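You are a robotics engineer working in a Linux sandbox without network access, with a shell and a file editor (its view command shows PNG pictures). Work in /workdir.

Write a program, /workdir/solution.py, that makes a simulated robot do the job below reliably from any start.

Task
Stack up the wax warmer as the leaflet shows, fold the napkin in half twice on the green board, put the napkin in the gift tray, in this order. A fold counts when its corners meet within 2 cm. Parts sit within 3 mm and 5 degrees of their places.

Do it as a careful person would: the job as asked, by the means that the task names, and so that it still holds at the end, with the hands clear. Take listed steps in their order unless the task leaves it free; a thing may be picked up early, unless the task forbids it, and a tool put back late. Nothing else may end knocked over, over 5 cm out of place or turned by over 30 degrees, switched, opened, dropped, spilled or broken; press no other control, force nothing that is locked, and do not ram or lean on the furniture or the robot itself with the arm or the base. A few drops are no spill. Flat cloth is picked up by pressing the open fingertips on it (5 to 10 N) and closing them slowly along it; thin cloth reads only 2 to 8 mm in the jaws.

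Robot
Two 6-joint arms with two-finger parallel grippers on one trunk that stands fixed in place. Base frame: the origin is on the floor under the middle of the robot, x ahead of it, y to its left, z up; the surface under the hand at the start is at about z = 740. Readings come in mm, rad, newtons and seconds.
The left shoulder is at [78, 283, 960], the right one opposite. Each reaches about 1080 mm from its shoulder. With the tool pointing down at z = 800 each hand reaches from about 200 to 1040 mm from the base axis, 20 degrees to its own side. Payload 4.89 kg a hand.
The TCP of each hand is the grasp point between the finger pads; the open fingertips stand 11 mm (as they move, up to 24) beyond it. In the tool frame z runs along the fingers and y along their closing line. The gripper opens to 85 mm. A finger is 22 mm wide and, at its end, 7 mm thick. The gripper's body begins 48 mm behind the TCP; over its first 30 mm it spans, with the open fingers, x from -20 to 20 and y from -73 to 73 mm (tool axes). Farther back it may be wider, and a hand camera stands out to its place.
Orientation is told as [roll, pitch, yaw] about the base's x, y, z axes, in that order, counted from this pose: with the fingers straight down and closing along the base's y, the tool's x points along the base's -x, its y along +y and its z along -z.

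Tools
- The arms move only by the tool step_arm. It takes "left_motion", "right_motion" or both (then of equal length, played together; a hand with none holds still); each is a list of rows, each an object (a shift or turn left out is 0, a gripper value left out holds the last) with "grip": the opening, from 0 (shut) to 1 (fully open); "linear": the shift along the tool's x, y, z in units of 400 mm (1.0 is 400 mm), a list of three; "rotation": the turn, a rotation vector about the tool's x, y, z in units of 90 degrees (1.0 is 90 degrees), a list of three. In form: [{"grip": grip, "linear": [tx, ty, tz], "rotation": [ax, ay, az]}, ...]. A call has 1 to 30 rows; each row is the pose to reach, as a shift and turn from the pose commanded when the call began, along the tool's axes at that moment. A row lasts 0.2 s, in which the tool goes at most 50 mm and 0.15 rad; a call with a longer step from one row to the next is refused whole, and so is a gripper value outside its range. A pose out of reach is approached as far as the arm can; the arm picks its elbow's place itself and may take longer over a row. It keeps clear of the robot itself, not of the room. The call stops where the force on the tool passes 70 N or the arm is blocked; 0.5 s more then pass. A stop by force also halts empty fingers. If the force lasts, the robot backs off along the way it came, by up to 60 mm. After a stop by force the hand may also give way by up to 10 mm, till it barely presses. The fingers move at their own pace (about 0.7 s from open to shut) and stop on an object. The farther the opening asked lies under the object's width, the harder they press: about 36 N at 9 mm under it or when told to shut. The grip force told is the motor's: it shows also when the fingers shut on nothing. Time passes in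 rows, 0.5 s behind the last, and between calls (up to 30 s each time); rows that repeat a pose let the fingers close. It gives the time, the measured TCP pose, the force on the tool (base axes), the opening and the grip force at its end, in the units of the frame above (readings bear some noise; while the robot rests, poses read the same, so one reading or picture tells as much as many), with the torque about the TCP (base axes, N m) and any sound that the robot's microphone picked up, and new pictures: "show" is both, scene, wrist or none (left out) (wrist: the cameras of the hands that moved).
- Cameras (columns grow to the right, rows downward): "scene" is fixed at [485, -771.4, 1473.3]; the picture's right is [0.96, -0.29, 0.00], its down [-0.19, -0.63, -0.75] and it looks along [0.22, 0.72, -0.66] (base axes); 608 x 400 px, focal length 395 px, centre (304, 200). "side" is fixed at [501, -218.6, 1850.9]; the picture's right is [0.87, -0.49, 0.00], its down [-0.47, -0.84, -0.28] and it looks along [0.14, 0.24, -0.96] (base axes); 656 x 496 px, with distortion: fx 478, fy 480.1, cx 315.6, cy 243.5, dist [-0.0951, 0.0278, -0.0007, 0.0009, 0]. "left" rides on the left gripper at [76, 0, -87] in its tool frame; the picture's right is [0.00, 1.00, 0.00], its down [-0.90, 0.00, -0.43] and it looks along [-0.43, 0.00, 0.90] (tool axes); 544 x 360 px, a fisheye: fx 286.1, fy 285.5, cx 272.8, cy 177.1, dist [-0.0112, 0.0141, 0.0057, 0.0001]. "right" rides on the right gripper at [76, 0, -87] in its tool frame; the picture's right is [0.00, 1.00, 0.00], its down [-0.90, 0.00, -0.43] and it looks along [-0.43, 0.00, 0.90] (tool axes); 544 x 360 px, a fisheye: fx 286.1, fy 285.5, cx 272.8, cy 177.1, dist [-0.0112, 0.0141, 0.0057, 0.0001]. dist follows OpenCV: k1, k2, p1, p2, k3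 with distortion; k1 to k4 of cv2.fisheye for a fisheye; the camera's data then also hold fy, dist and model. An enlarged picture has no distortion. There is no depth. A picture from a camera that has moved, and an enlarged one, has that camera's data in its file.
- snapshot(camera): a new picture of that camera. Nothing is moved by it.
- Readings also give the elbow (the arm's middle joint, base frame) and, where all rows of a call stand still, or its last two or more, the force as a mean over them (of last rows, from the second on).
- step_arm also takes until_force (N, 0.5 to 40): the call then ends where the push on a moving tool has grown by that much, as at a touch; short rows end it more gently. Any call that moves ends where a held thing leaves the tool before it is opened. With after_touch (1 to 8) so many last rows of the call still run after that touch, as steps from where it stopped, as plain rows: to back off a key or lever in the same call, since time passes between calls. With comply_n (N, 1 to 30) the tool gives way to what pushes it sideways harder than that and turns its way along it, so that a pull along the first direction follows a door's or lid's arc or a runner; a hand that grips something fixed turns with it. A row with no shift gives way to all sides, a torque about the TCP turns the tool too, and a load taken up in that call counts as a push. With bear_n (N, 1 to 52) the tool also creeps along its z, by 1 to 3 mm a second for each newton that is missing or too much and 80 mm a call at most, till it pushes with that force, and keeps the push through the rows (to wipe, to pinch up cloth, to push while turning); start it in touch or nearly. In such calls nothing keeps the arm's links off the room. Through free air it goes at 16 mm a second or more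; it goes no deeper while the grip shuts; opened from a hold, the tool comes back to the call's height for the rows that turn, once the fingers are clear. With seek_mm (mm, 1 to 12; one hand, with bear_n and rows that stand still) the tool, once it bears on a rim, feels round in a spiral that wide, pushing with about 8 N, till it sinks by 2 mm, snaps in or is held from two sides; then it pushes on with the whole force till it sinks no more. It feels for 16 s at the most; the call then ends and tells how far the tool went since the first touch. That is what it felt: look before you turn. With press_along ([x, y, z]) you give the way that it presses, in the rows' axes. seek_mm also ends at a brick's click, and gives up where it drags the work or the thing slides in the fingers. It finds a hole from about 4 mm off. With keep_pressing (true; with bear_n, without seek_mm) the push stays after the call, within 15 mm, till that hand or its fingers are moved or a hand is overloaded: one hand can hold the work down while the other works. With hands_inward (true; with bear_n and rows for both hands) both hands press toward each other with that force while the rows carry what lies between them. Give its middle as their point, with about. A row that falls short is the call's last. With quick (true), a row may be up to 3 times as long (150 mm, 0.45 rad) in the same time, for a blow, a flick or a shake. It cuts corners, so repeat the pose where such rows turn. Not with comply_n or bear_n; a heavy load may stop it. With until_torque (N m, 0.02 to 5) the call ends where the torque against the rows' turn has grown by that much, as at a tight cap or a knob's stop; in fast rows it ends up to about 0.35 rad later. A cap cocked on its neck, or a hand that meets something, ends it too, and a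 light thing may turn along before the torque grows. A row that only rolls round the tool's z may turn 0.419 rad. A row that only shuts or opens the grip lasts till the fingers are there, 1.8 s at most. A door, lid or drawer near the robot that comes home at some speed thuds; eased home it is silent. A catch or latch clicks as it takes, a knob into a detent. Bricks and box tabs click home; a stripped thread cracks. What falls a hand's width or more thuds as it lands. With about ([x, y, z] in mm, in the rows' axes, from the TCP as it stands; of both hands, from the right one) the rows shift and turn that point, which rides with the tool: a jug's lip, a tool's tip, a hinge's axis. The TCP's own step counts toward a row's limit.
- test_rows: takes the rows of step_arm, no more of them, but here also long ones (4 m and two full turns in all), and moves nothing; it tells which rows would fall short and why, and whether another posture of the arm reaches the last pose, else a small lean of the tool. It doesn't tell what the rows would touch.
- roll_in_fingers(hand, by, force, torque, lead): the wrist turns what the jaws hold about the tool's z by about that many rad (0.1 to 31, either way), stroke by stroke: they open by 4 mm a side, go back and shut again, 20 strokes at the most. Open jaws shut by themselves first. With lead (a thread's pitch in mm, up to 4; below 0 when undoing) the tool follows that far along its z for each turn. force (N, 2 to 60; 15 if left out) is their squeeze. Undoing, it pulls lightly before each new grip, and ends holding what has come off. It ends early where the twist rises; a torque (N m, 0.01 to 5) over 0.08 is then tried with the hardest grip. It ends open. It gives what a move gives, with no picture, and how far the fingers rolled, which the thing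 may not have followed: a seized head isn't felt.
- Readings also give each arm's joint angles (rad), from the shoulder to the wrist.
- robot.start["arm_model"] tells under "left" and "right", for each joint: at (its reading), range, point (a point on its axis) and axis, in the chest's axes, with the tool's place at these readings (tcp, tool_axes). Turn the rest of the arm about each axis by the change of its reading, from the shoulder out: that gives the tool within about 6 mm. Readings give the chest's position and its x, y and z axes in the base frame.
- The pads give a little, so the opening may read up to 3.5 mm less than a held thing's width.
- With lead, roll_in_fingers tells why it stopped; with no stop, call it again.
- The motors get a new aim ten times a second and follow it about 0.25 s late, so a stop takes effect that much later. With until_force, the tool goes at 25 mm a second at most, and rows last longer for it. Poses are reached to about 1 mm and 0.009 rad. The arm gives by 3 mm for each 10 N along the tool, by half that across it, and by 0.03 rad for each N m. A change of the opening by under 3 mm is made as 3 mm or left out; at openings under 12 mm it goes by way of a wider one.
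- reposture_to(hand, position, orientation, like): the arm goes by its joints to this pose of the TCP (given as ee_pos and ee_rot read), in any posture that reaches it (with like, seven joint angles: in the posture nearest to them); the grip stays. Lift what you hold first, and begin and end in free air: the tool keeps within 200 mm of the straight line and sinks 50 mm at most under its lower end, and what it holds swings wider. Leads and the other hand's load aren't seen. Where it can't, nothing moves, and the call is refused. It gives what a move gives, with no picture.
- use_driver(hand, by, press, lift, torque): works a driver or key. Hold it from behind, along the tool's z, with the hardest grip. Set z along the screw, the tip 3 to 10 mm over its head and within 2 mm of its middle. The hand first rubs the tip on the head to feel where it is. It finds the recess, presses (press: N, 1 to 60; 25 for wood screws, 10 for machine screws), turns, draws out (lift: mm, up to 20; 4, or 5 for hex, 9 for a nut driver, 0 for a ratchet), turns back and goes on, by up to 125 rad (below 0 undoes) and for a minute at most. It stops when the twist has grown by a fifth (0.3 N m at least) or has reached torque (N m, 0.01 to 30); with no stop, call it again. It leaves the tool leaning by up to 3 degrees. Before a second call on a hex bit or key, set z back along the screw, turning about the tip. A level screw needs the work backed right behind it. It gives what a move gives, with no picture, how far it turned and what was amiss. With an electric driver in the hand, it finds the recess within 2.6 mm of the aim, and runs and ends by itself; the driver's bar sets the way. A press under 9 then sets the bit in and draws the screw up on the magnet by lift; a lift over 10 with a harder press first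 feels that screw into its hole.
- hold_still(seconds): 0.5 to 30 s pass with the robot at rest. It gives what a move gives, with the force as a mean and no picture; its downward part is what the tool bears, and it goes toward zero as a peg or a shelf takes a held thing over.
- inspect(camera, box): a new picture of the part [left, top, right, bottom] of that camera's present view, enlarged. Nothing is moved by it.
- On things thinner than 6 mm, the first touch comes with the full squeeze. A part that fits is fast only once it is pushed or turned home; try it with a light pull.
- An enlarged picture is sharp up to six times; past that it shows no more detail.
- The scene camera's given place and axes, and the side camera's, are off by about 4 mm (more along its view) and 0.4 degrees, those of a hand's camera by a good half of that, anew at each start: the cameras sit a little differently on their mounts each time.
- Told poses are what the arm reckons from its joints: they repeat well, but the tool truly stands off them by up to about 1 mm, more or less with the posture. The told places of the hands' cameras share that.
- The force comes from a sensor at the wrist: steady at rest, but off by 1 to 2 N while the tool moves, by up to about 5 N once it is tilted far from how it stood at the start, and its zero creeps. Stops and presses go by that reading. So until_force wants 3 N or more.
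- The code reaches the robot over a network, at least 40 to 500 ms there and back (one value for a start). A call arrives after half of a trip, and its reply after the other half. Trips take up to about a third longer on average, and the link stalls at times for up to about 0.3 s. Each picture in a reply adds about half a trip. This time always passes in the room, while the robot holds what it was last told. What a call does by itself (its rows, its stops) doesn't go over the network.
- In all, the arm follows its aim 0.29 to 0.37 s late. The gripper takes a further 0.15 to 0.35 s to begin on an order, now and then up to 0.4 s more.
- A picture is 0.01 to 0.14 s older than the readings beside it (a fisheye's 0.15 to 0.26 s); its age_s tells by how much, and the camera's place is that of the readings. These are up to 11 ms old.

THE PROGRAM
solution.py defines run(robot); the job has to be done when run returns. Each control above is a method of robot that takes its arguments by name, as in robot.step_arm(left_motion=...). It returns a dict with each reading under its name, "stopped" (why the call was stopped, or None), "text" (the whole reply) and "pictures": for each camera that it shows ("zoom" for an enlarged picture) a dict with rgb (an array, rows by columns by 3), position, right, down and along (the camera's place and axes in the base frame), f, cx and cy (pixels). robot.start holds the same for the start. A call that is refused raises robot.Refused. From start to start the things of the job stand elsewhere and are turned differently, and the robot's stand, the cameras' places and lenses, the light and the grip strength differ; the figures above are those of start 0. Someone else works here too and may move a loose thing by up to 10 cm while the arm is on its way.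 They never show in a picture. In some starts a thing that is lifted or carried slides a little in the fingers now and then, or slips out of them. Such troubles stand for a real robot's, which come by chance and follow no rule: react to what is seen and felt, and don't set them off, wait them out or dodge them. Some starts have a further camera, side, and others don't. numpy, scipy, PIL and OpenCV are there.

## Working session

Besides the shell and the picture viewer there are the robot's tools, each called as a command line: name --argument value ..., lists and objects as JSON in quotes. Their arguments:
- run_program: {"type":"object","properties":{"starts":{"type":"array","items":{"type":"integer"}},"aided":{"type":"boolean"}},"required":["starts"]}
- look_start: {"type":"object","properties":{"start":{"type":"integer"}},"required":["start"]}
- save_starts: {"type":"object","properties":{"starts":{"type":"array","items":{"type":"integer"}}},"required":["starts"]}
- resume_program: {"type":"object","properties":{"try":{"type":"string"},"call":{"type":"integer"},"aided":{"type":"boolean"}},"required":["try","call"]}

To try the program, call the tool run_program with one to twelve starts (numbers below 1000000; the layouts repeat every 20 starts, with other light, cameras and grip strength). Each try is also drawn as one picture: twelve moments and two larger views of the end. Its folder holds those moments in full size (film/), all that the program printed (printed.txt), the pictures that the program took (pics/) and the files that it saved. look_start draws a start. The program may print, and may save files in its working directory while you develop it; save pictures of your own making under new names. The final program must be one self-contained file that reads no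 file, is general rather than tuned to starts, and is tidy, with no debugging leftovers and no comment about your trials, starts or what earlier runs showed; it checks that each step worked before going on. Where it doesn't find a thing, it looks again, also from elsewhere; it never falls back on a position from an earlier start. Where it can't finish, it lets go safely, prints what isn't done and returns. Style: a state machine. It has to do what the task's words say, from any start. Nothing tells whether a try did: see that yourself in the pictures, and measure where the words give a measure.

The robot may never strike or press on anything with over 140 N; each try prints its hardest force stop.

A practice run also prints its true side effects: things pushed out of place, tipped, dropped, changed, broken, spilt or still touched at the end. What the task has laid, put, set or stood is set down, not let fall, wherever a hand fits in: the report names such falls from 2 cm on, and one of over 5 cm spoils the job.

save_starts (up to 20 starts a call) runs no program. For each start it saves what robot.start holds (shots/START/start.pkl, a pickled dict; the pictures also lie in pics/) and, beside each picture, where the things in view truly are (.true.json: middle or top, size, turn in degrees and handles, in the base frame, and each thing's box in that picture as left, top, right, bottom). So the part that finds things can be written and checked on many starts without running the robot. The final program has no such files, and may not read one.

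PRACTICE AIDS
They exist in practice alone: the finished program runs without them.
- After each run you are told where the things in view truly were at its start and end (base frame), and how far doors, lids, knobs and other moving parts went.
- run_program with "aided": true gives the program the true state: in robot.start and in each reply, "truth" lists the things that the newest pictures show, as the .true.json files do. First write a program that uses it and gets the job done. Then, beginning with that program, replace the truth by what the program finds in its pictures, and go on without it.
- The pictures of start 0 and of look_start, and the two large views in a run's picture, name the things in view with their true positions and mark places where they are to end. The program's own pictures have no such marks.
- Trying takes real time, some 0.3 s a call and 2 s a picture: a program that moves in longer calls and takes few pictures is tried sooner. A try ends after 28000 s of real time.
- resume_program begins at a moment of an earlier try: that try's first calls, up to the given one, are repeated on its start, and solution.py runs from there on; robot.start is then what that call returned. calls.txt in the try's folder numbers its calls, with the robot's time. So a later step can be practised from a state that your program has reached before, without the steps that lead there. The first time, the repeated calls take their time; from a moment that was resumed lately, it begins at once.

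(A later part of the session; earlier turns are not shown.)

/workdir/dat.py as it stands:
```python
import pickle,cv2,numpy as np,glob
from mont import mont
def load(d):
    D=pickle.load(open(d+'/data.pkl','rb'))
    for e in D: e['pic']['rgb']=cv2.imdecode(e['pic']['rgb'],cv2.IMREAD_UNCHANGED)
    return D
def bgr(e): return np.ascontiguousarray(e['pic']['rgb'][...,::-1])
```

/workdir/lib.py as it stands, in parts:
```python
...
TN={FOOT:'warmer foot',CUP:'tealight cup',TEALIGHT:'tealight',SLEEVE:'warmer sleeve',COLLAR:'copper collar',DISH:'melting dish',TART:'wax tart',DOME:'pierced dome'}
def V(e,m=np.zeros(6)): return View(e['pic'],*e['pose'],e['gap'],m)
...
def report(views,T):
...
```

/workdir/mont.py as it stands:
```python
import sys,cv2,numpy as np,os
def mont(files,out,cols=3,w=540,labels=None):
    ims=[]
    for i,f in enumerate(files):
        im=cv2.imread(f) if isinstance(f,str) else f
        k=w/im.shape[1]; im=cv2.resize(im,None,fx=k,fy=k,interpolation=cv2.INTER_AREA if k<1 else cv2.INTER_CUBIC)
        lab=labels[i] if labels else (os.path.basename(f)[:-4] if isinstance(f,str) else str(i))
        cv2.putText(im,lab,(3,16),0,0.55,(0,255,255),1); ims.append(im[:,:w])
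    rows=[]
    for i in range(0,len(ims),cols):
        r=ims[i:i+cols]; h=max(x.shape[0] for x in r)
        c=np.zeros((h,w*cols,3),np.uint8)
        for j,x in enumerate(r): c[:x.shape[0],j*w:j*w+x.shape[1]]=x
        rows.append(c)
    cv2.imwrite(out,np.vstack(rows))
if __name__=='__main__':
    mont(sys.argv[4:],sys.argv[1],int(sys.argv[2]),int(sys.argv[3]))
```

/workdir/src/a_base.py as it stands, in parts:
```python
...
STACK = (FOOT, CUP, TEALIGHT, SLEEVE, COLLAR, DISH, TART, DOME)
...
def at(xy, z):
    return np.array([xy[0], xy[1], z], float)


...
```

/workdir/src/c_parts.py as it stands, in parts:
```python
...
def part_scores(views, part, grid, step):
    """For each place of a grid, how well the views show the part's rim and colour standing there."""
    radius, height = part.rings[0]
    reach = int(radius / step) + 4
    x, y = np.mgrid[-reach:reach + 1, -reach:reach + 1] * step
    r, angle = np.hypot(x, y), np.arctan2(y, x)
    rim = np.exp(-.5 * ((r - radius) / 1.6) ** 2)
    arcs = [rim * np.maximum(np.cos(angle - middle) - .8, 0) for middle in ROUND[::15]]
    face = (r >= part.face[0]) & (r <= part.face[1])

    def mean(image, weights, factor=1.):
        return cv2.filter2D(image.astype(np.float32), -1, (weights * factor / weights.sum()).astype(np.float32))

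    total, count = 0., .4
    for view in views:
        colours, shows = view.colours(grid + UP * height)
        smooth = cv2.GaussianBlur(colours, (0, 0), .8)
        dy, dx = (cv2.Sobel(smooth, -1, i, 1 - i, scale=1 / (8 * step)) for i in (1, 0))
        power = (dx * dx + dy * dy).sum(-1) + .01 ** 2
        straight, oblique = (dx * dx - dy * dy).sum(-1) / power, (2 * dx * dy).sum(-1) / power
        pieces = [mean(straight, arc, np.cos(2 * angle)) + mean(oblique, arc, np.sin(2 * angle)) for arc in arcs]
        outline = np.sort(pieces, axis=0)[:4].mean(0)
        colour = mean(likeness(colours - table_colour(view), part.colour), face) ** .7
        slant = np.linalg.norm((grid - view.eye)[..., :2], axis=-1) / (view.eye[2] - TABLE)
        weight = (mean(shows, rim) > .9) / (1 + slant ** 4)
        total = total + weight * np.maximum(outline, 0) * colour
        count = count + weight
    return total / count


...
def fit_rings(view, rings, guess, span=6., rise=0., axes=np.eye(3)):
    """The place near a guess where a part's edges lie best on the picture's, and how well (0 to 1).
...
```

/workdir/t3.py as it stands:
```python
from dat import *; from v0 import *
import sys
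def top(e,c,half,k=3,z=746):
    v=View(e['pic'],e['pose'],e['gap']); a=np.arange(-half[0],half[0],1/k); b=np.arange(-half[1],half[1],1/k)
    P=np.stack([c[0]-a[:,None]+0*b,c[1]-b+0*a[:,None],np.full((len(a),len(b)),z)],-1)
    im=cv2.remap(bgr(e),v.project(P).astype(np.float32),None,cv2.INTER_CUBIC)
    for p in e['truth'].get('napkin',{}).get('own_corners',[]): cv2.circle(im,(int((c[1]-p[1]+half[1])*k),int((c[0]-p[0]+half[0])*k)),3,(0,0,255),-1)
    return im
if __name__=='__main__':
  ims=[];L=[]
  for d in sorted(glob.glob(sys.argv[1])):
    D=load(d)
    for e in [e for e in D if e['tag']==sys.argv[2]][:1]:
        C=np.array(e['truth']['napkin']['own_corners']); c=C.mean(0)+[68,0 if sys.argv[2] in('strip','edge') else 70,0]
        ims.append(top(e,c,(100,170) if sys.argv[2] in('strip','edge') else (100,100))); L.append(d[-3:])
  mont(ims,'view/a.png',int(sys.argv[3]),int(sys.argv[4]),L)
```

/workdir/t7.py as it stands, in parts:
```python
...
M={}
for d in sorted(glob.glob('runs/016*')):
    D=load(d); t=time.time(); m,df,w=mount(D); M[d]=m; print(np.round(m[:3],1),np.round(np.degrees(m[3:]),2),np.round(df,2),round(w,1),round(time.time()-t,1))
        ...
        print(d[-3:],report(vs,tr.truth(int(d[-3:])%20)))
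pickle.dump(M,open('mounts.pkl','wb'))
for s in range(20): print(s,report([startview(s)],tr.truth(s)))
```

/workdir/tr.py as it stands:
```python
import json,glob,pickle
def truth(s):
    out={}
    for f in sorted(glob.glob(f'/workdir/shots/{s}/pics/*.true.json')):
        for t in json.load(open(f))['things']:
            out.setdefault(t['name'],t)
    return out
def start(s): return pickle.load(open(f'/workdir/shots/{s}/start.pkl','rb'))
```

```bash
cd /workdir && sed -i 's/colour = mean(likeness(colours - table_colour(view), part.colour), face) \*\* .7/colour = np.abs(mean(likeness(colours - table_colour(view), part.colour), face)) ** .7/' src/c_parts.py && sed -i 's/^PLAINEST_FIRST = .*/PLAINEST_FIRST = (FOOT, DOME, SLEEVE, TART, CUP, COLLAR, TEALIGHT, DISH)/' src/a_base.py && cat > t8.py <<'EOF'
from lib import *
M=pickle.load(open('mounts.pkl','rb'))
for d in sorted(glob.glob('runs/016*')):
    D=load(d); m=M[d]
    print(d[-3:],report([V(e,m) for e in D if e['tag']=='survey'],tr.truth(int(d[-3:])%20)))
for p in STACK[1:]:
  print(p.name)
  for d in sorted(glob.glob('runs/016*')):
    D=load(d); m=M[d]; out=[]
    for tag,rise in (('look',0),('lookz',0),('at',0),('grasp',0),('grasp',3),('hover',3),('held',3),('placed',3),('placedz',3)):
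        E=[e for e in D if e['tag']==tag+' '+TN[p]]
        if not E: out.append('-'); continue
        e=E[-1]; t=e['truth'][TN[p]]; c=at(t['centre'],t['centre'][2]-p.height/2)
        f,q=fit_rings(V(e,m),p.rings,c+[1.3,-1.1,0],4,rise)
        out.append('%s(%s)%.2f'%(tag[:2],','.join('%.1f'%x for x in (f-c)[:3 if rise else 2]),q))
    print(' ',*out)
EOF
python3 t8.py
```

```text
101 foot 0.69/0.30(2) dome 0.55/0.12(1) eeve 0.48/0.11(1) tart 0.71/0.02(1)  cup 0.41/0.19(1) llar 0.29/0.21(4)! ight 0.64/0.16(1) dish 0.31/0.16(1)
102 foot 0.56/0.20(5) dome 0.66/0.20(4) eeve 0.52/0.07(2) tart 0.73/0.04(2)  cup 0.43/0.12(2) llar 0.26/0.20(8)! ight 0.60/0.17(4) dish 0.40/0.13(4)
104 foot 0.66/0.30(2) dome 0.63/0.18(2) eeve 0.44/0.13(2) tart 0.70/0.02(2)  cup 0.35/0.07(2) llar 0.36/0.15(3) ight 0.58/0.13(4) dish 0.45/0.19(3)
107 foot 0.68/0.35(0) dome 0.52/0.14(2) eeve 0.44/0.08(2) tart 0.77/0.02(1)  cup 0.44/0.15(2) llar 0.38/0.14(1) ight 0.66/0.13(1) dish 0.37/0.19(3)
113 foot 0.67/0.28(1) dome 0.42/0.08(1) eeve 0.46/0.34(2)! tart 0.62/0.04(1)  cup 0.36/0.10(1) llar 0.29/0.14(4) ight 0.58/0.14(2) dish 0.39/0.14(2)
116 foot 0.66/0.29(1) dome 0.59/0.21(2) eeve 0.51/0.19(2) tart 0.68/0.05(2)  cup 0.43/0.06(2) llar 0.39/0.16(2) ight 0.62/0.16(2) dish 0.46/0.18(2)
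tealight cup
  lo(-0.4,0.4)0.87 lo(0.5,1.0)0.72 at(0.1,-0.1)0.74 gr(-0.0,-1.0)0.72 gr(-2.1,-0.1,3.0)0.80 ho(6.0,-2.6,-4.5)0.59 he(0.0,-0.5,1.5)0.66 pl(-0.0,-0.1,2.4)0.85 pl(0.7,0.0,2.1)0.74
  lo(-2.0,0.5)0.88 lo(-1.5,0.9)0.69 at(-1.7,0.6)0.78 gr(-1.7,0.6)0.76 gr(-2.1,0.7,0.6)0.78 ho(0.1,1.5,-2.7)0.63 he(-0.2,1.0,-2.2)0.62 pl(-3.9,-0.0,3.0)0.85 pl(-2.1,0.3,2.7)0.78
  lo(-1.3,-2.5)0.88 lo(-0.8,-2.1)0.73 at(-1.0,-2.4)0.76 gr(-1.8,-3.6)0.71 gr(-2.3,-3.7,0.9)0.73 ho(5.3,-2.5,-4.5)0.60 he(-1.5,-2.7,0.9)0.68 pl(-1.5,-2.7,1.6)0.85 pl(-0.6,-2.4,0.1)0.76
  lo(0.1,1.2)0.88 lo(0.7,2.1)0.70 at(0.0,1.3)0.79 gr(0.8,1.4)0.76 gr(0.8,1.4,0.0)0.76 ho(1.0,0.9,-0.9)0.68 he(-0.3,1.4,0.9)0.70 pl(-2.7,0.8,4.5)0.83 pl(-0.3,1.1,2.7)0.73
  lo(-3.0,0.2)0.88 lo(-2.1,0.8)0.69 at(-3.5,-0.0)0.77 gr(-3.5,1.3)0.75 gr(-2.9,0.2,0.5)0.74 ho(3.7,-0.0,-4.4)0.58 he(-3.0,-0.1,0.9)0.66 pl(-3.1,0.0,2.6)0.84 pl(-2.3,0.1,1.8)0.74
  lo(0.2,-1.3)0.89 lo(1.0,-0.5)0.71 at(-0.1,-1.2)0.78 gr(-0.1,-0.4)0.76 gr(-1.1,-0.4,1.6)0.81 ho(0.0,-1.0,1.1)0.71 he(-0.0,-0.9,0.9)0.68 pl(-1.7,-1.9,4.5)0.84 pl(0.2,-1.4,3.0)0.74
tealight
  lo(-1.6,-0.3)0.86 lo(-1.8,-0.2)0.52 at(-2.5,-0.9)0.57 gr(-2.1,-0.7)0.57 gr(0.3,0.5,-4.5)0.70 ho(0.0,0.1,-3.9)0.56 he(0.8,0.2,-4.5)0.57 pl(-0.3,-0.3,-2.6)0.94 pl(0.8,0.0,-4.2)0.92
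  lo(-3.9,-0.4)0.73 lo(-3.9,-0.0)0.51 at(-2.8,-1.3)0.31 gr(-1.1,-4.5)0.24 gr(1.8,-4.1,-3.6)0.25 ho(-1.6,-0.3,-4.5)0.61 he(-1.5,-0.2,-4.5)0.66 pl(-3.2,0.3,-1.5)0.92 pl(-2.4,0.7,-2.1)0.86
  lo(-3.0,-3.1)0.83 lo(-3.2,-2.5)0.46 at(-3.9,-2.3)0.42 gr(-3.7,-3.2)0.27 gr(-1.8,-3.0,-4.5)0.39 ho(-1.5,-3.2,-4.5)0.64 he(-1.4,-2.9,-4.5)0.69 pl(-2.4,-2.7,-2.9)0.94 pl(-1.6,-2.2,-4.1)0.92
  lo(-1.7,2.3)0.79 lo(-1.4,3.2)0.47 at(-3.6,2.7)0.50 gr(-3.9,2.2)0.35 gr(-1.8,2.2,-3.8)0.38 ho(-2.9,3.2,-2.4)0.36 he(-0.7,3.3,-3.9)0.38 pl(-0.8,1.5,-1.8)0.94 pl(0.1,1.3,-3.0)0.91
  lo(-3.9,0.0)0.75 lo(-3.9,0.9)0.42 at(-3.9,-1.2)0.32 gr(4.2,-4.5)0.36 gr(5.5,-4.1,-1.5)0.37 ho(-3.8,-6.3,-2.9)0.29 he(-2.7,-5.7,-2.9)0.22 pl(-3.4,0.7,-3.1)0.94 pl(-2.4,1.1,-4.2)0.91
  lo(-1.5,-0.9)0.83 lo(-1.6,-0.4)0.49 at(-3.9,-0.7)0.56 gr(-3.6,-5.4)0.31 gr(-3.9,-0.7,-0.6)0.42 ho(-0.0,-0.1,-4.2)0.56 he(0.5,-0.2,-4.4)0.58 pl(-0.3,-1.3,-0.9)0.94 pl(-3.1,-1.2,3.5)0.88
sleeve
  lo(0.8,0.3)0.83 lo(1.2,0.2)0.81 at(1.5,-0.3)0.78 gr(1.2,-0.5)0.81 gr(1.9,-0.4,-0.6)0.81 ho(3.5,1.0,-1.6)0.75 he(1.0,0.3,0.8)0.78 pl(0.9,0.3,-0.8)0.82 pl(1.3,0.3,-0.8)0.82
  lo(-2.0,-0.1)0.79 lo(-1.3,-0.1)0.79 at(-1.5,-0.7)0.77 gr(-1.4,-0.9)0.76 gr(0.3,-1.8,-1.8)0.75 ho(-1.0,-5.0,-4.2)0.63 he(-2.1,-0.1,0.9)0.66 pl(-1.4,-1.0,-1.9)0.79 pl(-0.7,-0.3,-1.5)0.78
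  lo(-1.9,-2.1)0.82 lo(-1.4,-2.0)0.81 at(-1.6,-2.7)0.77 gr(-1.4,-2.7)0.79 gr(0.1,-2.6,-1.4)0.81 ho(1.3,-2.1,-2.7)0.77 he(1.2,-2.0,-2.2)0.71 pl(0.4,-3.0,-2.2)0.80 pl(-0.1,-2.5,-0.8)0.81
  lo(0.3,0.6)0.82 lo(1.0,1.0)0.79 at(0.3,0.5)0.72 gr(0.6,0.6)0.72 gr(2.6,1.4,-2.4)0.72 ho(3.2,1.8,-2.7)0.73 he(2.9,1.3,-2.2)0.69 pl(2.2,1.4,-3.9)0.81 pl(0.7,1.7,-0.6)0.81
  lo(-2.8,0.8)0.83 lo(-2.3,0.6)0.80 at(-3.3,0.4)0.77 gr(-2.6,1.0)0.78 gr(-1.8,0.8,-1.1)0.79 ho(-1.1,1.1,-0.9)0.78 he(-1.0,0.6,-0.9)0.71 pl(-0.8,-0.4,-2.7)0.78 pl(-1.4,-0.0,-0.9)0.79
  lo(1.0,-0.2)0.82 lo(1.4,0.0)0.81 at(1.2,-0.4)0.77 gr(1.4,-0.9)0.76 gr(2.4,-0.4,-0.8)0.77 ho(3.6,-0.3,-2.1)0.76 he(1.4,-0.1,-0.1)0.76 pl(2.1,-0.9,-1.8)0.80 pl(1.7,-0.5,-0.3)0.82
collar
  lo(1.5,0.1)0.82 lo(0.9,0.3)0.70 at(1.5,0.2)0.76 gr(1.4,0.2)0.81 gr(6.0,0.0,-3.8)0.71 ho(2.9,-0.0,-2.5)0.77 he(1.1,-0.3,0.1)0.75 pl(-1.7,-0.6,4.5)0.83 pl(2.2,-0.1,-1.5)0.73
  lo(-0.2,0.5)0.81 lo(-0.7,0.7)0.67 at(0.2,0.7)0.75 gr(-0.5,0.5)0.76 gr(-0.3,0.9,-0.8)0.76 ho(0.3,2.0,-1.8)0.78 he(0.9,0.8,-2.7)0.68 pl(-3.8,-1.0,4.5)0.84 pl(-0.9,1.0,-1.5)0.77
  lo(-0.1,-1.9)0.84 lo(-0.0,-1.8)0.73 at(-0.3,-1.9)0.79 gr(-0.2,-1.9)0.79 gr(0.1,-1.9,-1.0)0.79 ho(0.8,-2.8,-1.8)0.78 he(-0.4,-2.8,-0.1)0.73 pl(-3.9,-2.5,4.5)0.85 pl(0.2,-2.0,-2.1)0.77
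  lo(1.6,0.7)0.84 lo(1.4,1.1)0.74 at(1.3,0.6)0.76 gr(-0.4,2.3)0.76 gr(3.1,-0.2,-3.5)0.74 ho(3.8,-0.4,-3.5)0.74 he(0.8,1.2,0.0)0.78 pl(-2.7,0.1,4.5)0.86 pl(1.9,1.0,-1.8)0.77
  lo(-1.6,1.2)0.81 lo(-1.6,1.0)0.71 at(-1.8,0.7)0.79 gr(-3.8,0.2)0.78 gr(-1.8,-0.2,-1.6)0.80 ho(-1.0,-0.3,-2.1)0.75 he(-1.7,0.1,-0.8)0.69 pl(-1.6,-0.5,-1.5)0.82 pl(-0.8,-0.0,-1.2)0.77
  lo(2.7,-1.4)0.82 lo(1.6,-0.4)0.71 at(2.3,-0.9)0.80 gr(1.1,-1.6)0.79 gr(2.9,-0.3,-1.6)0.81 ho(2.5,0.3,-2.0)0.80 he(2.5,0.6,-1.6)0.70 pl(-0.3,-2.4,4.5)0.82 pl(3.5,0.2,-1.5)0.77
dish
  lo(0.2,0.1)0.72 lo(0.7,0.5)0.69 at(0.5,0.5)0.67 gr(0.5,0.3)0.63 gr(0.4,0.6,0.1)0.64 ho(0.7,-0.9,1.0)0.69 he(1.3,0.1,-0.6)0.63 pl(-1.2,-0.6,0.5)0.61 pl(0.9,0.2,0.6)0.61
  lo(-1.5,-0.5)0.73 lo(-1.0,0.0)0.67 at(0.2,-0.3)0.63 gr(0.5,-0.4)0.62 gr(0.5,-0.4,0.1)0.63 ho(0.7,0.4,-0.6)0.72 he(2.2,0.4,-1.5)0.64 pl(-3.8,0.4,3.0)0.74 pl(-1.6,0.7,1.4)0.69
  lo(-1.2,-2.4)0.72 lo(-0.5,-2.4)0.70 at(-0.8,-2.7)0.65 gr(-0.6,-3.0)0.62 gr(-1.3,-3.5,1.2)0.62 ho(-1.5,-2.9,0.9)0.71 he(-1.7,-2.0,0.4)0.70 pl(-2.7,-2.8,1.6)0.60 pl(-1.2,-2.4,0.8)0.62
  lo(2.6,1.1)0.72 lo(1.4,1.1)0.68 at(0.5,0.6)0.57 gr(1.5,1.7)0.62 gr(2.2,2.4,-0.9)0.62 ho(1.2,2.0,-1.4)0.60 he(1.4,2.0,-1.4)0.52 pl(-1.2,-1.5,4.5)0.57 pl(0.5,0.8,1.2)0.61
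  lo(-2.0,0.6)0.69 lo(-1.5,0.7)0.66 at(-2.1,1.0)0.63 gr(-2.1,0.9)0.54 gr(2.4,2.3,-4.4)0.49 ho(-2.7,0.9,0.4)0.72 he(-3.2,0.5,0.9)0.69 pl(-3.2,0.7,0.0)0.63 pl(-2.5,1.1,0.8)0.60
  lo(3.0,-1.0)0.68 lo(1.9,-0.6)0.66 at(1.2,-0.9)0.61 gr(1.2,-1.0)0.54 gr(0.5,-1.2,0.9)0.56 ho(2.5,-0.4,0.0)0.67 he(1.3,-0.2,0.8)0.62 pl(0.0,-0.9,1.5)0.64 pl(1.3,-0.4,1.0)0.57
wax tart
  lo(0.5,0.8)0.73 lo(0.8,0.6)0.60 at(0.7,0.1)0.75 gr(0.7,-0.6)0.74 gr(1.2,-0.5,-0.6)0.74 ho(5.2,-0.4,-4.5)0.77 he(5.3,-0.0,-4.4)0.79 pl(0.8,0.1,-1.4)0.82 pl(0.8,0.1,0.1)0.76
  lo(-2.1,-0.2)0.70 lo(-1.4,0.5)0.58 at(-1.5,-0.3)0.68 gr(-1.3,-0.2)0.63 gr(3.5,-0.5,-4.4)0.62 ho(3.3,0.3,-4.5)0.85 he(3.5,0.0,-4.5)0.84 pl(-3.2,-0.3,1.5)0.85 pl(-2.9,0.1,2.4)0.81
  lo(-2.1,-1.9)0.72 lo(-1.6,-1.9)0.58 at(-2.1,-2.0)0.67 gr(-1.9,-1.9)0.76 gr(0.3,-3.6,-2.1)0.65 ho(2.8,-3.8,-4.5)0.74 he(2.6,-3.3,-4.2)0.72 pl(-1.5,-2.3,-2.1)0.81 pl(-2.0,-2.2,0.5)0.76
  lo(0.0,1.2)0.73 lo(0.6,1.6)0.63 at(0.2,1.2)0.71 gr(0.5,1.6)0.70 gr(1.4,1.4,-1.4)0.69 ho(5.2,1.7,-4.5)0.78 he(5.3,1.6,-4.4)0.80 pl(0.7,1.1,-0.6)0.84 pl(0.6,1.7,0.9)0.81
  lo(-3.0,0.8)0.74 lo(-2.3,0.8)0.58 at(-3.3,0.3)0.69 gr(-2.9,1.0)0.64 gr(-2.3,0.9,-0.8)0.64 ho(1.5,1.1,-4.5)0.81 he(1.5,0.6,-4.5)0.82 pl(-2.6,1.1,-0.1)0.83 pl(-2.6,1.0,0.9)0.77
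  lo(0.8,-0.6)0.72 lo(1.1,-0.6)0.63 at(0.1,-0.8)0.76 gr(0.6,-0.6)0.70 gr(1.2,-0.6,-0.8)0.70 ho(5.4,-1.0,-4.5)0.76 he(5.2,-0.5,-4.2)0.79 pl(-0.2,-0.9,0.3)0.83 pl(0.1,-0.7,0.9)0.78
dome
  lo(0.3,-0.1)0.76 lo(1.0,-0.0)0.69 at(-0.1,0.1)0.57 gr(0.3,0.3)0.67 gr(2.1,0.3,-2.5)0.68 ho(-0.6,-0.2,0.9)0.74 he(1.1,-0.2,-1.4)0.66 pl(1.2,0.3,-0.9)0.74 pl(1.0,0.4,0.6)0.74
  lo(-3.1,0.3)0.77 lo(-2.0,0.6)0.65 at(-2.3,0.4)0.64 gr(-2.1,0.1)0.69 gr(-1.0,0.1,-1.5)0.70 ho(-2.0,0.2,0.9)0.75 he(-1.8,0.0,0.4)0.69 pl(-3.2,0.5,-2.5)0.78 pl(-2.2,0.6,0.3)0.72
  lo(-1.8,-1.4)0.78 lo(-1.1,-1.4)0.71 at(-2.0,-2.0)0.63 gr(-1.8,-2.0)0.71 gr(-1.0,-2.0,-1.2)0.71 ho(-0.9,-2.4,-2.0)0.74 he(-1.1,-2.3,-0.9)0.68 pl(-1.3,-2.3,-0.8)0.75 pl(-1.1,-2.0,-0.5)0.77
  lo(-0.1,1.6)0.75 lo(0.5,1.6)0.66 at(-0.9,1.6)0.61 gr(-1.0,2.1)0.65 gr(1.8,1.4,-4.1)0.69 ho(-0.5,1.1,0.3)0.76 he(0.0,1.5,0.0)0.76 pl(-0.1,0.8,-0.1)0.80 pl(0.3,1.0,-0.1)0.77
  lo(-1.8,0.3)0.70 lo(-1.1,0.2)0.71 at(-2.0,-0.9)0.56 gr(-2.1,-0.3)0.65 gr(0.8,0.4,-3.9)0.67 ho(-2.7,0.1,-0.6)0.79 he(-2.5,-0.1,-0.5)0.74 pl(-2.0,0.2,-3.9)0.76 pl(-2.2,0.3,-0.6)0.77
  lo(1.2,-0.8)0.78 lo(2.0,-0.5)0.69 at(0.7,-0.3)0.63 gr(0.9,-1.0)0.71 gr(1.4,-1.1,-0.5)0.71 ho(-0.1,-0.4,0.6)0.79 he(0.2,-0.4,0.6)0.75 pl(1.2,-0.9,0.3)0.79 pl(1.5,-0.7,0.3)0.76
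```

```bash
cd /workdir && cat > t9.py <<'EOF'
from lib import *
M=pickle.load(open('mounts.pkl','rb')); ims=[]
for d in ['runs/016_start101','runs/016_start107']:
  D=load(d); m=M[d]
  for p in STACK[1:]:
    e=[e for e in D if e['tag']=='held '+TN[p]][-1]; ims.append(bgr(e)); print(e['truth'][TN[p]]['centre'],e['truth'][TN[p]]['tilt'],end='; ')
  ims.append(bgr([e for e in D if e['tag']=='placedz wax tart'][-1]))
mont(ims,'view/a.png',4,400)
EOF
python3 t9.py
```

```text
[735.0, 329.0, 777.0] 0; [738.0, 328.0, 792.0] 0; [739.0, 329.0, 829.0] 1; [740.0, 328.0, 842.0] 0; [740.0, 328.0, 854.0] 0; [740.0, 328.0, 865.0] 0; [740.0, 327.0, 885.0] 0; [636.0, 285.0, 777.0] 0; [635.0, 283.0, 792.0] 0; [633.0, 283.0, 829.0] 0; [630.0, 283.0, 841.0] 0; [630.0, 283.0, 854.0] 0; [630.0, 283.0, 865.0] 0; [631.0, 283.0, 885.0] 0; 
```

View /workdir/view/a.png

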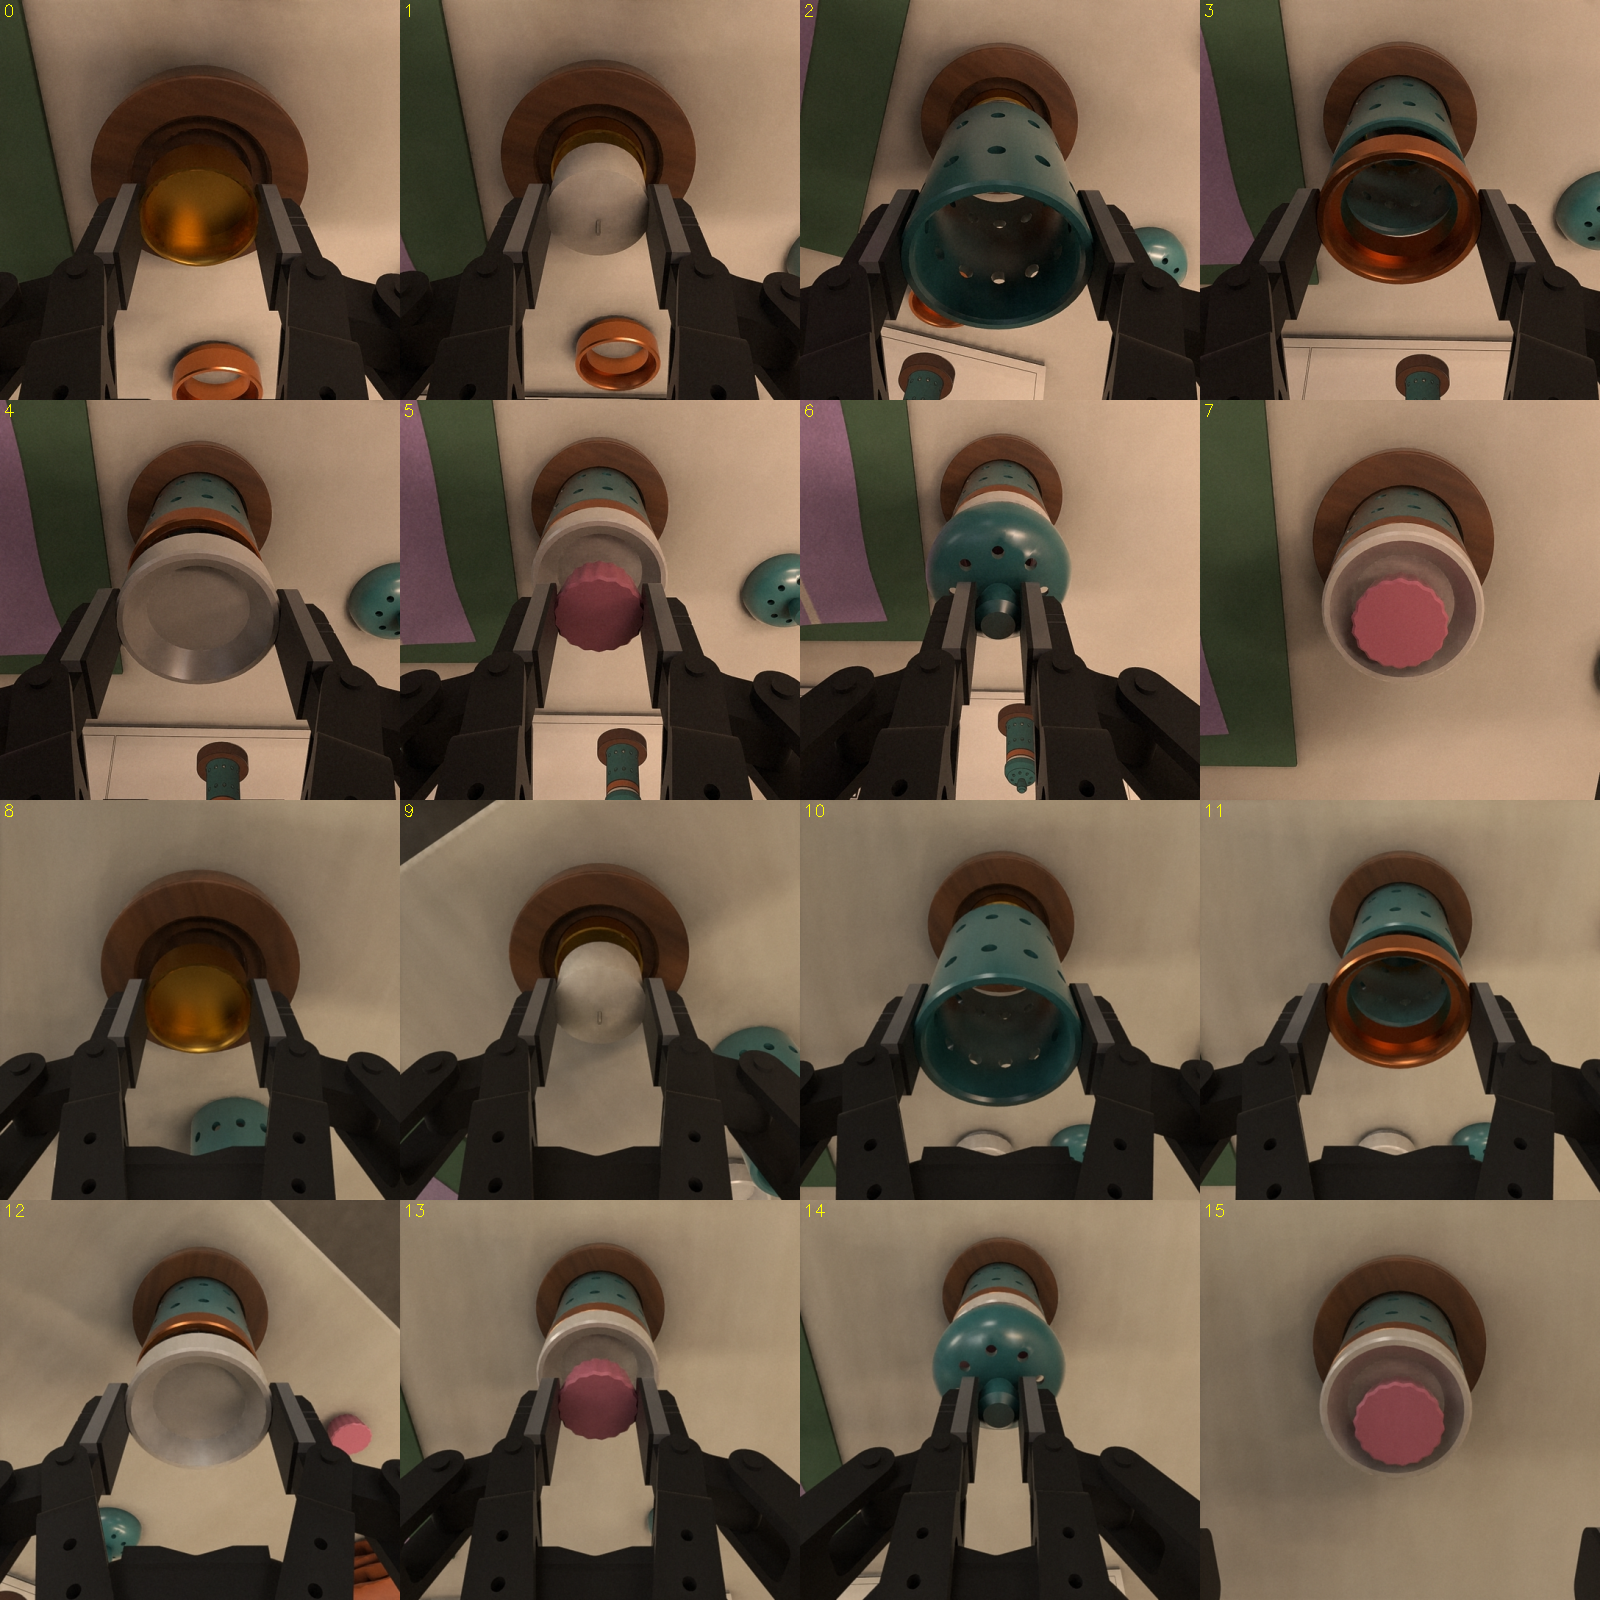

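```bash
cd /workdir && cat runs/016_start10{1,7}/log.txt | grep -v -E "grasp|hover" | cut -c1-150; sed -n 1,12p runs/016_start101/calls.txt | cut -c1-200; cat runs/016_start101/printed.txt | tail -15 | cut -c1-300
```

```text
tealight cup yaw 0 tilt 0
  gap 42.0 35.3
   e [ 1.9 -0.7  0. ] high 0.3 [0.0, -0.8, -1.2] [0.1, -0.01, 0.01] [738.0, 328.0, 758.0] 0 [738.0, 328.0, 750.0]
   -> [739.0, 328.0, 758.0] 0 [739.0, 328.0, 750.0]
tealight yaw 0 tilt 0
  gap 37.9 35.7
   e [-1.3  1.5  0. ] high -0.1 [-0.3, -0.1, 0.8] [0.03, -0.09, 0.01] [738.0, 330.0, 770.0] 0 [739.0, 329.0, 750.0]
   -> [738.0, 330.0, 769.0] 0 [739.0, 329.0, 750.0]
warmer sleeve yaw 20 tilt 0
  gap 58.1 36.5
   e [ 0.4 -2.   0. ] high -0.4 [-0.1, -0.1, 0.1] [0.02, -0.06, 0.0] [740.0, 327.0, 789.0] 0 [740.0, 328.0, 750.0]
   -> [740.0, 327.0, 789.0] 0 [740.0, 328.0, 750.0]
copper collar yaw 0 tilt 0
  gap 57.6 35.9
   e [-1.7 -1.1  0. ] high 0.2 [-0.6, -0.7, -0.3] [0.08, -0.06, 0.0] [739.0, 327.0, 827.0] 0 [740.0, 328.0, 750.0]
   -> [739.0, 327.0, 826.0] 0 [740.0, 328.0, 750.0]
melting dish yaw 0 tilt 0
  gap 57.1 36.3
   e [-0.5  1.9  0. ] high 7.6 [0.4, -0.8, 0.3] [0.14, 0.0, -0.02] [739.0, 330.0, 846.0] 0 [740.0, 328.0, 750.0]
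   e [-0.  0.  0.] high 0.6 [-0.3, -0.5, -0.1] [0.06, -0.08, 0.01] [740.0, 328.0, 839.0] 0 [740.0, 328.0, 750.0]
   -> [740.0, 328.0, 839.0] 0 [740.0, 328.0, 750.0]
wax tart yaw 0 tilt 0
  gap 33.1 33.7
   e [ 1.8 -0.9  0. ] high 0.9 [-0.7, -0.3, 0.2] [0.02, -0.08, 0.0] [742.0, 327.0, 850.0] 1 [740.0, 328.0, 750.0]
   -> [742.0, 327.0, 849.0] 0 [740.0, 328.0, 750.0]
pierced dome yaw 0 tilt 0
  gap 18.0 35.5
   e [ 1.4 -1.5  0. ] high 7.8 [-0.2, 0.0, -0.8] [-0.02, -0.04, -0.01] [742.0, 327.0, 870.0] 1 [740.0, 328.0, 750.0]
   e [ 0. -0.  0.] high 8.5 [-0.3, -0.4, -1.1] [0.06, -0.03, -0.02] [740.0, 328.0, 870.0] 1 [740.0, 328.0, 750.0]
   -> [740.0, 327.0, 863.0] 0 [740.0, 328.0, 750.0]
tealight cup yaw 10 tilt 0
  gap 42.0 23.4
   e [-1.8 -2.4  0. ] high 1.4 [0.0, 0.8, 0.2] [-0.1, 0.0, 0.02] [634.0, 284.0, 759.0] 2 [634.0, 284.0, 750.0]
   -> [634.0, 283.0, 758.0] 0 [634.0, 283.0, 750.0]
tealight yaw -30 tilt 0
  gap 37.2 23.8
   e [-3.   0.4  0. ] high 13.7 [0.7, 1.0, 0.5] [-0.15, 0.09, 0.01] [631.0, 284.0, 783.0] 4 [634.0, 283.0, 750.0]
   e [-0.  0.  0.] high 0.7 [0.3, 0.0, 0.3] [0.0, 0.09, 0.01] [634.0, 283.0, 770.0] 1 [633.0, 283.0, 750.0]
   -> [634.0, 284.0, 769.0] 0 [633.0, 283.0, 750.0]
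warmer sleeve yaw 0 tilt 0
  gap 57.2 23.7
   e [-3.  -0.1  0. ] high 5.8 [-0.1, 0.3, -0.1] [-0.04, -0.01, 0.0] [629.0, 282.0, 795.0] 3 [631.0, 283.0, 750.0]
   e [-0. -0.  0.] high 0.0 [0.5, 0.1, -0.2] [-0.01, 0.07, 0.0] [631.0, 283.0, 790.0] 1 [630.0, 283.0, 750.0]
   -> [631.0, 283.0, 789.0] 0 [630.0, 283.0, 750.0]
copper collar yaw 0 tilt 0
  gap 57.5 23.6
   e [-0.3 -3.   0. ] high 7.5 [0.6, 0.5, 1.8] [-0.04, 0.08, 0.0] [630.0, 279.0, 834.0] 1 [630.0, 283.0, 750.0]
   e [-0. -0.  0.] high 0.4 [0.2, -0.1, 1.0] [0.01, 0.05, 0.01] [631.0, 283.0, 827.0] 0 [630.0, 283.0, 750.0]
   -> [631.0, 283.0, 826.0] 0 [630.0, 283.0, 750.0]
melting dish yaw -50 tilt 0
MOVED late [876. 267. 750.] [833.0, 307.0, 750.0]
melting dish yaw 40 tilt 0
  gap 58.0 23.7
   e [-3.   0.2  0. ] high 6.7 [0.8, 0.6, 1.5] [-0.09, 0.11, 0.0] [627.0, 283.0, 846.0] 1 [630.0, 283.0, 750.0]
   e [-0.  0.  0.] high -0.2 [0.8, 1.0, 1.0] [-0.14, 0.15, 0.01] [631.0, 283.0, 839.0] 0 [630.0, 283.0, 750.0]
   -> [631.0, 283.0, 839.0] 0 [630.0, 283.0, 750.0]
wax tart yaw 0 tilt 0
  gap 33.2 23.3
   e [2.7 1.4 0. ] high 1.6 [0.5, 0.1, 1.9] [-0.03, 0.12, 0.01] [633.0, 284.0, 850.0] 0 [631.0, 283.0, 750.0]
   -> [633.0, 284.0, 849.0] 0 [631.0, 283.0, 750.0]
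pierced dome yaw 0 tilt 0
  gap 17.5 24.2
   e [-2.6  1.5  0. ] high 7.0 [0.5, 0.3, 0.6] [-0.04, 0.08, 0.0] [629.0, 284.0, 870.0] 4 [631.0, 283.0, 750.0]
   e [-0.  0.  0.] high 0.4 [0.8, 0.4, 0.9] [-0.07, 0.11, 0.01] [631.0, 284.0, 863.0] 0 [631.0, 283.0, 750.0]
   -> [631.0, 284.0, 863.0] 0 [631.0, 283.0, 750.0]
1 2.0 s step_arm
2 3.2 s hold_still
3 3.5 s snapshot
4 4.8 s hold_still
5 5.0 s snapshot
6 7.9 s step_arm
7 9.1 s hold_still
8 9.3 s snapshot
9 10.7 s hold_still
10 10.9 s snapshot
11 14.1 s step_arm
12 15.3 s hold_still
```

```bash
cd /workdir && python3 t3.py 'runs/025*' quarter 4 400; cp view/a.png view/b.png; python3 - <<'EOF'
from dat import *
ims=[]
for d in sorted(glob.glob('runs/025*'))[:4]:
    D=load(d)
    for tag in('strip','quarter','end'):
        E=[e for e in D if e['tag']==tag]
        ims.append(bgr(E[0]) if E else np.zeros((360,544,3),np.uint8))
mont(ims,'view/a.png',3,500)
EOF
grep -h SHORT runs/025*/log.txt | cut -c1-400; grep -h "laid" runs/025_start665/log.txt
```

```text
SHORT , 1.883, 2.155, 0.85, -0.431] right_elbow: [301.0, -480.0, 1305.0] left joints allow a turn about the tool's z of: [4.014, -1.92] right joints allow a turn about the tool's z of: [3.491, -2.618] chest position: [-0.0, 0.0, 959.9] chest axes: [[1.0, 0.0, 0.0], [0.0, 1.0, 0.0001], [0.0, -0.0001, 1.0]]
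SHORT 54, 0.0, 1.414, 2.021, 1.306, 0.072] right_elbow: [316.9, -390.0, 1296.9] left joints allow a turn about the tool's z of: [3.84, -2.094] right joints allow a turn about the tool's z of: [2.967, -2.967] chest position: [-0.1, 0.1, 959.9] chest axes: [[1.0, 0.0, 0.0], [0.0, 1.0, 0.0], [0.0, 0.0, 1.0]]
laid 38.6 ('l', [641.3, -9.5, 776.7], [0.1, -0.1, -0.7], 2.1, 29.3) ('r', [641.0, -258.9, 775.3], [1.5, 0.5, -0.1], 2.1, 29.8)
laid 115.3 ('r', [631.7, -273.7, 783.6], [1.2, 2.6, -1.1], 1.6, 29.6) ('l', [510.1, -268.4, 787.8], [1.0, -1.3, 2.8], 2.8, 29.5)
```

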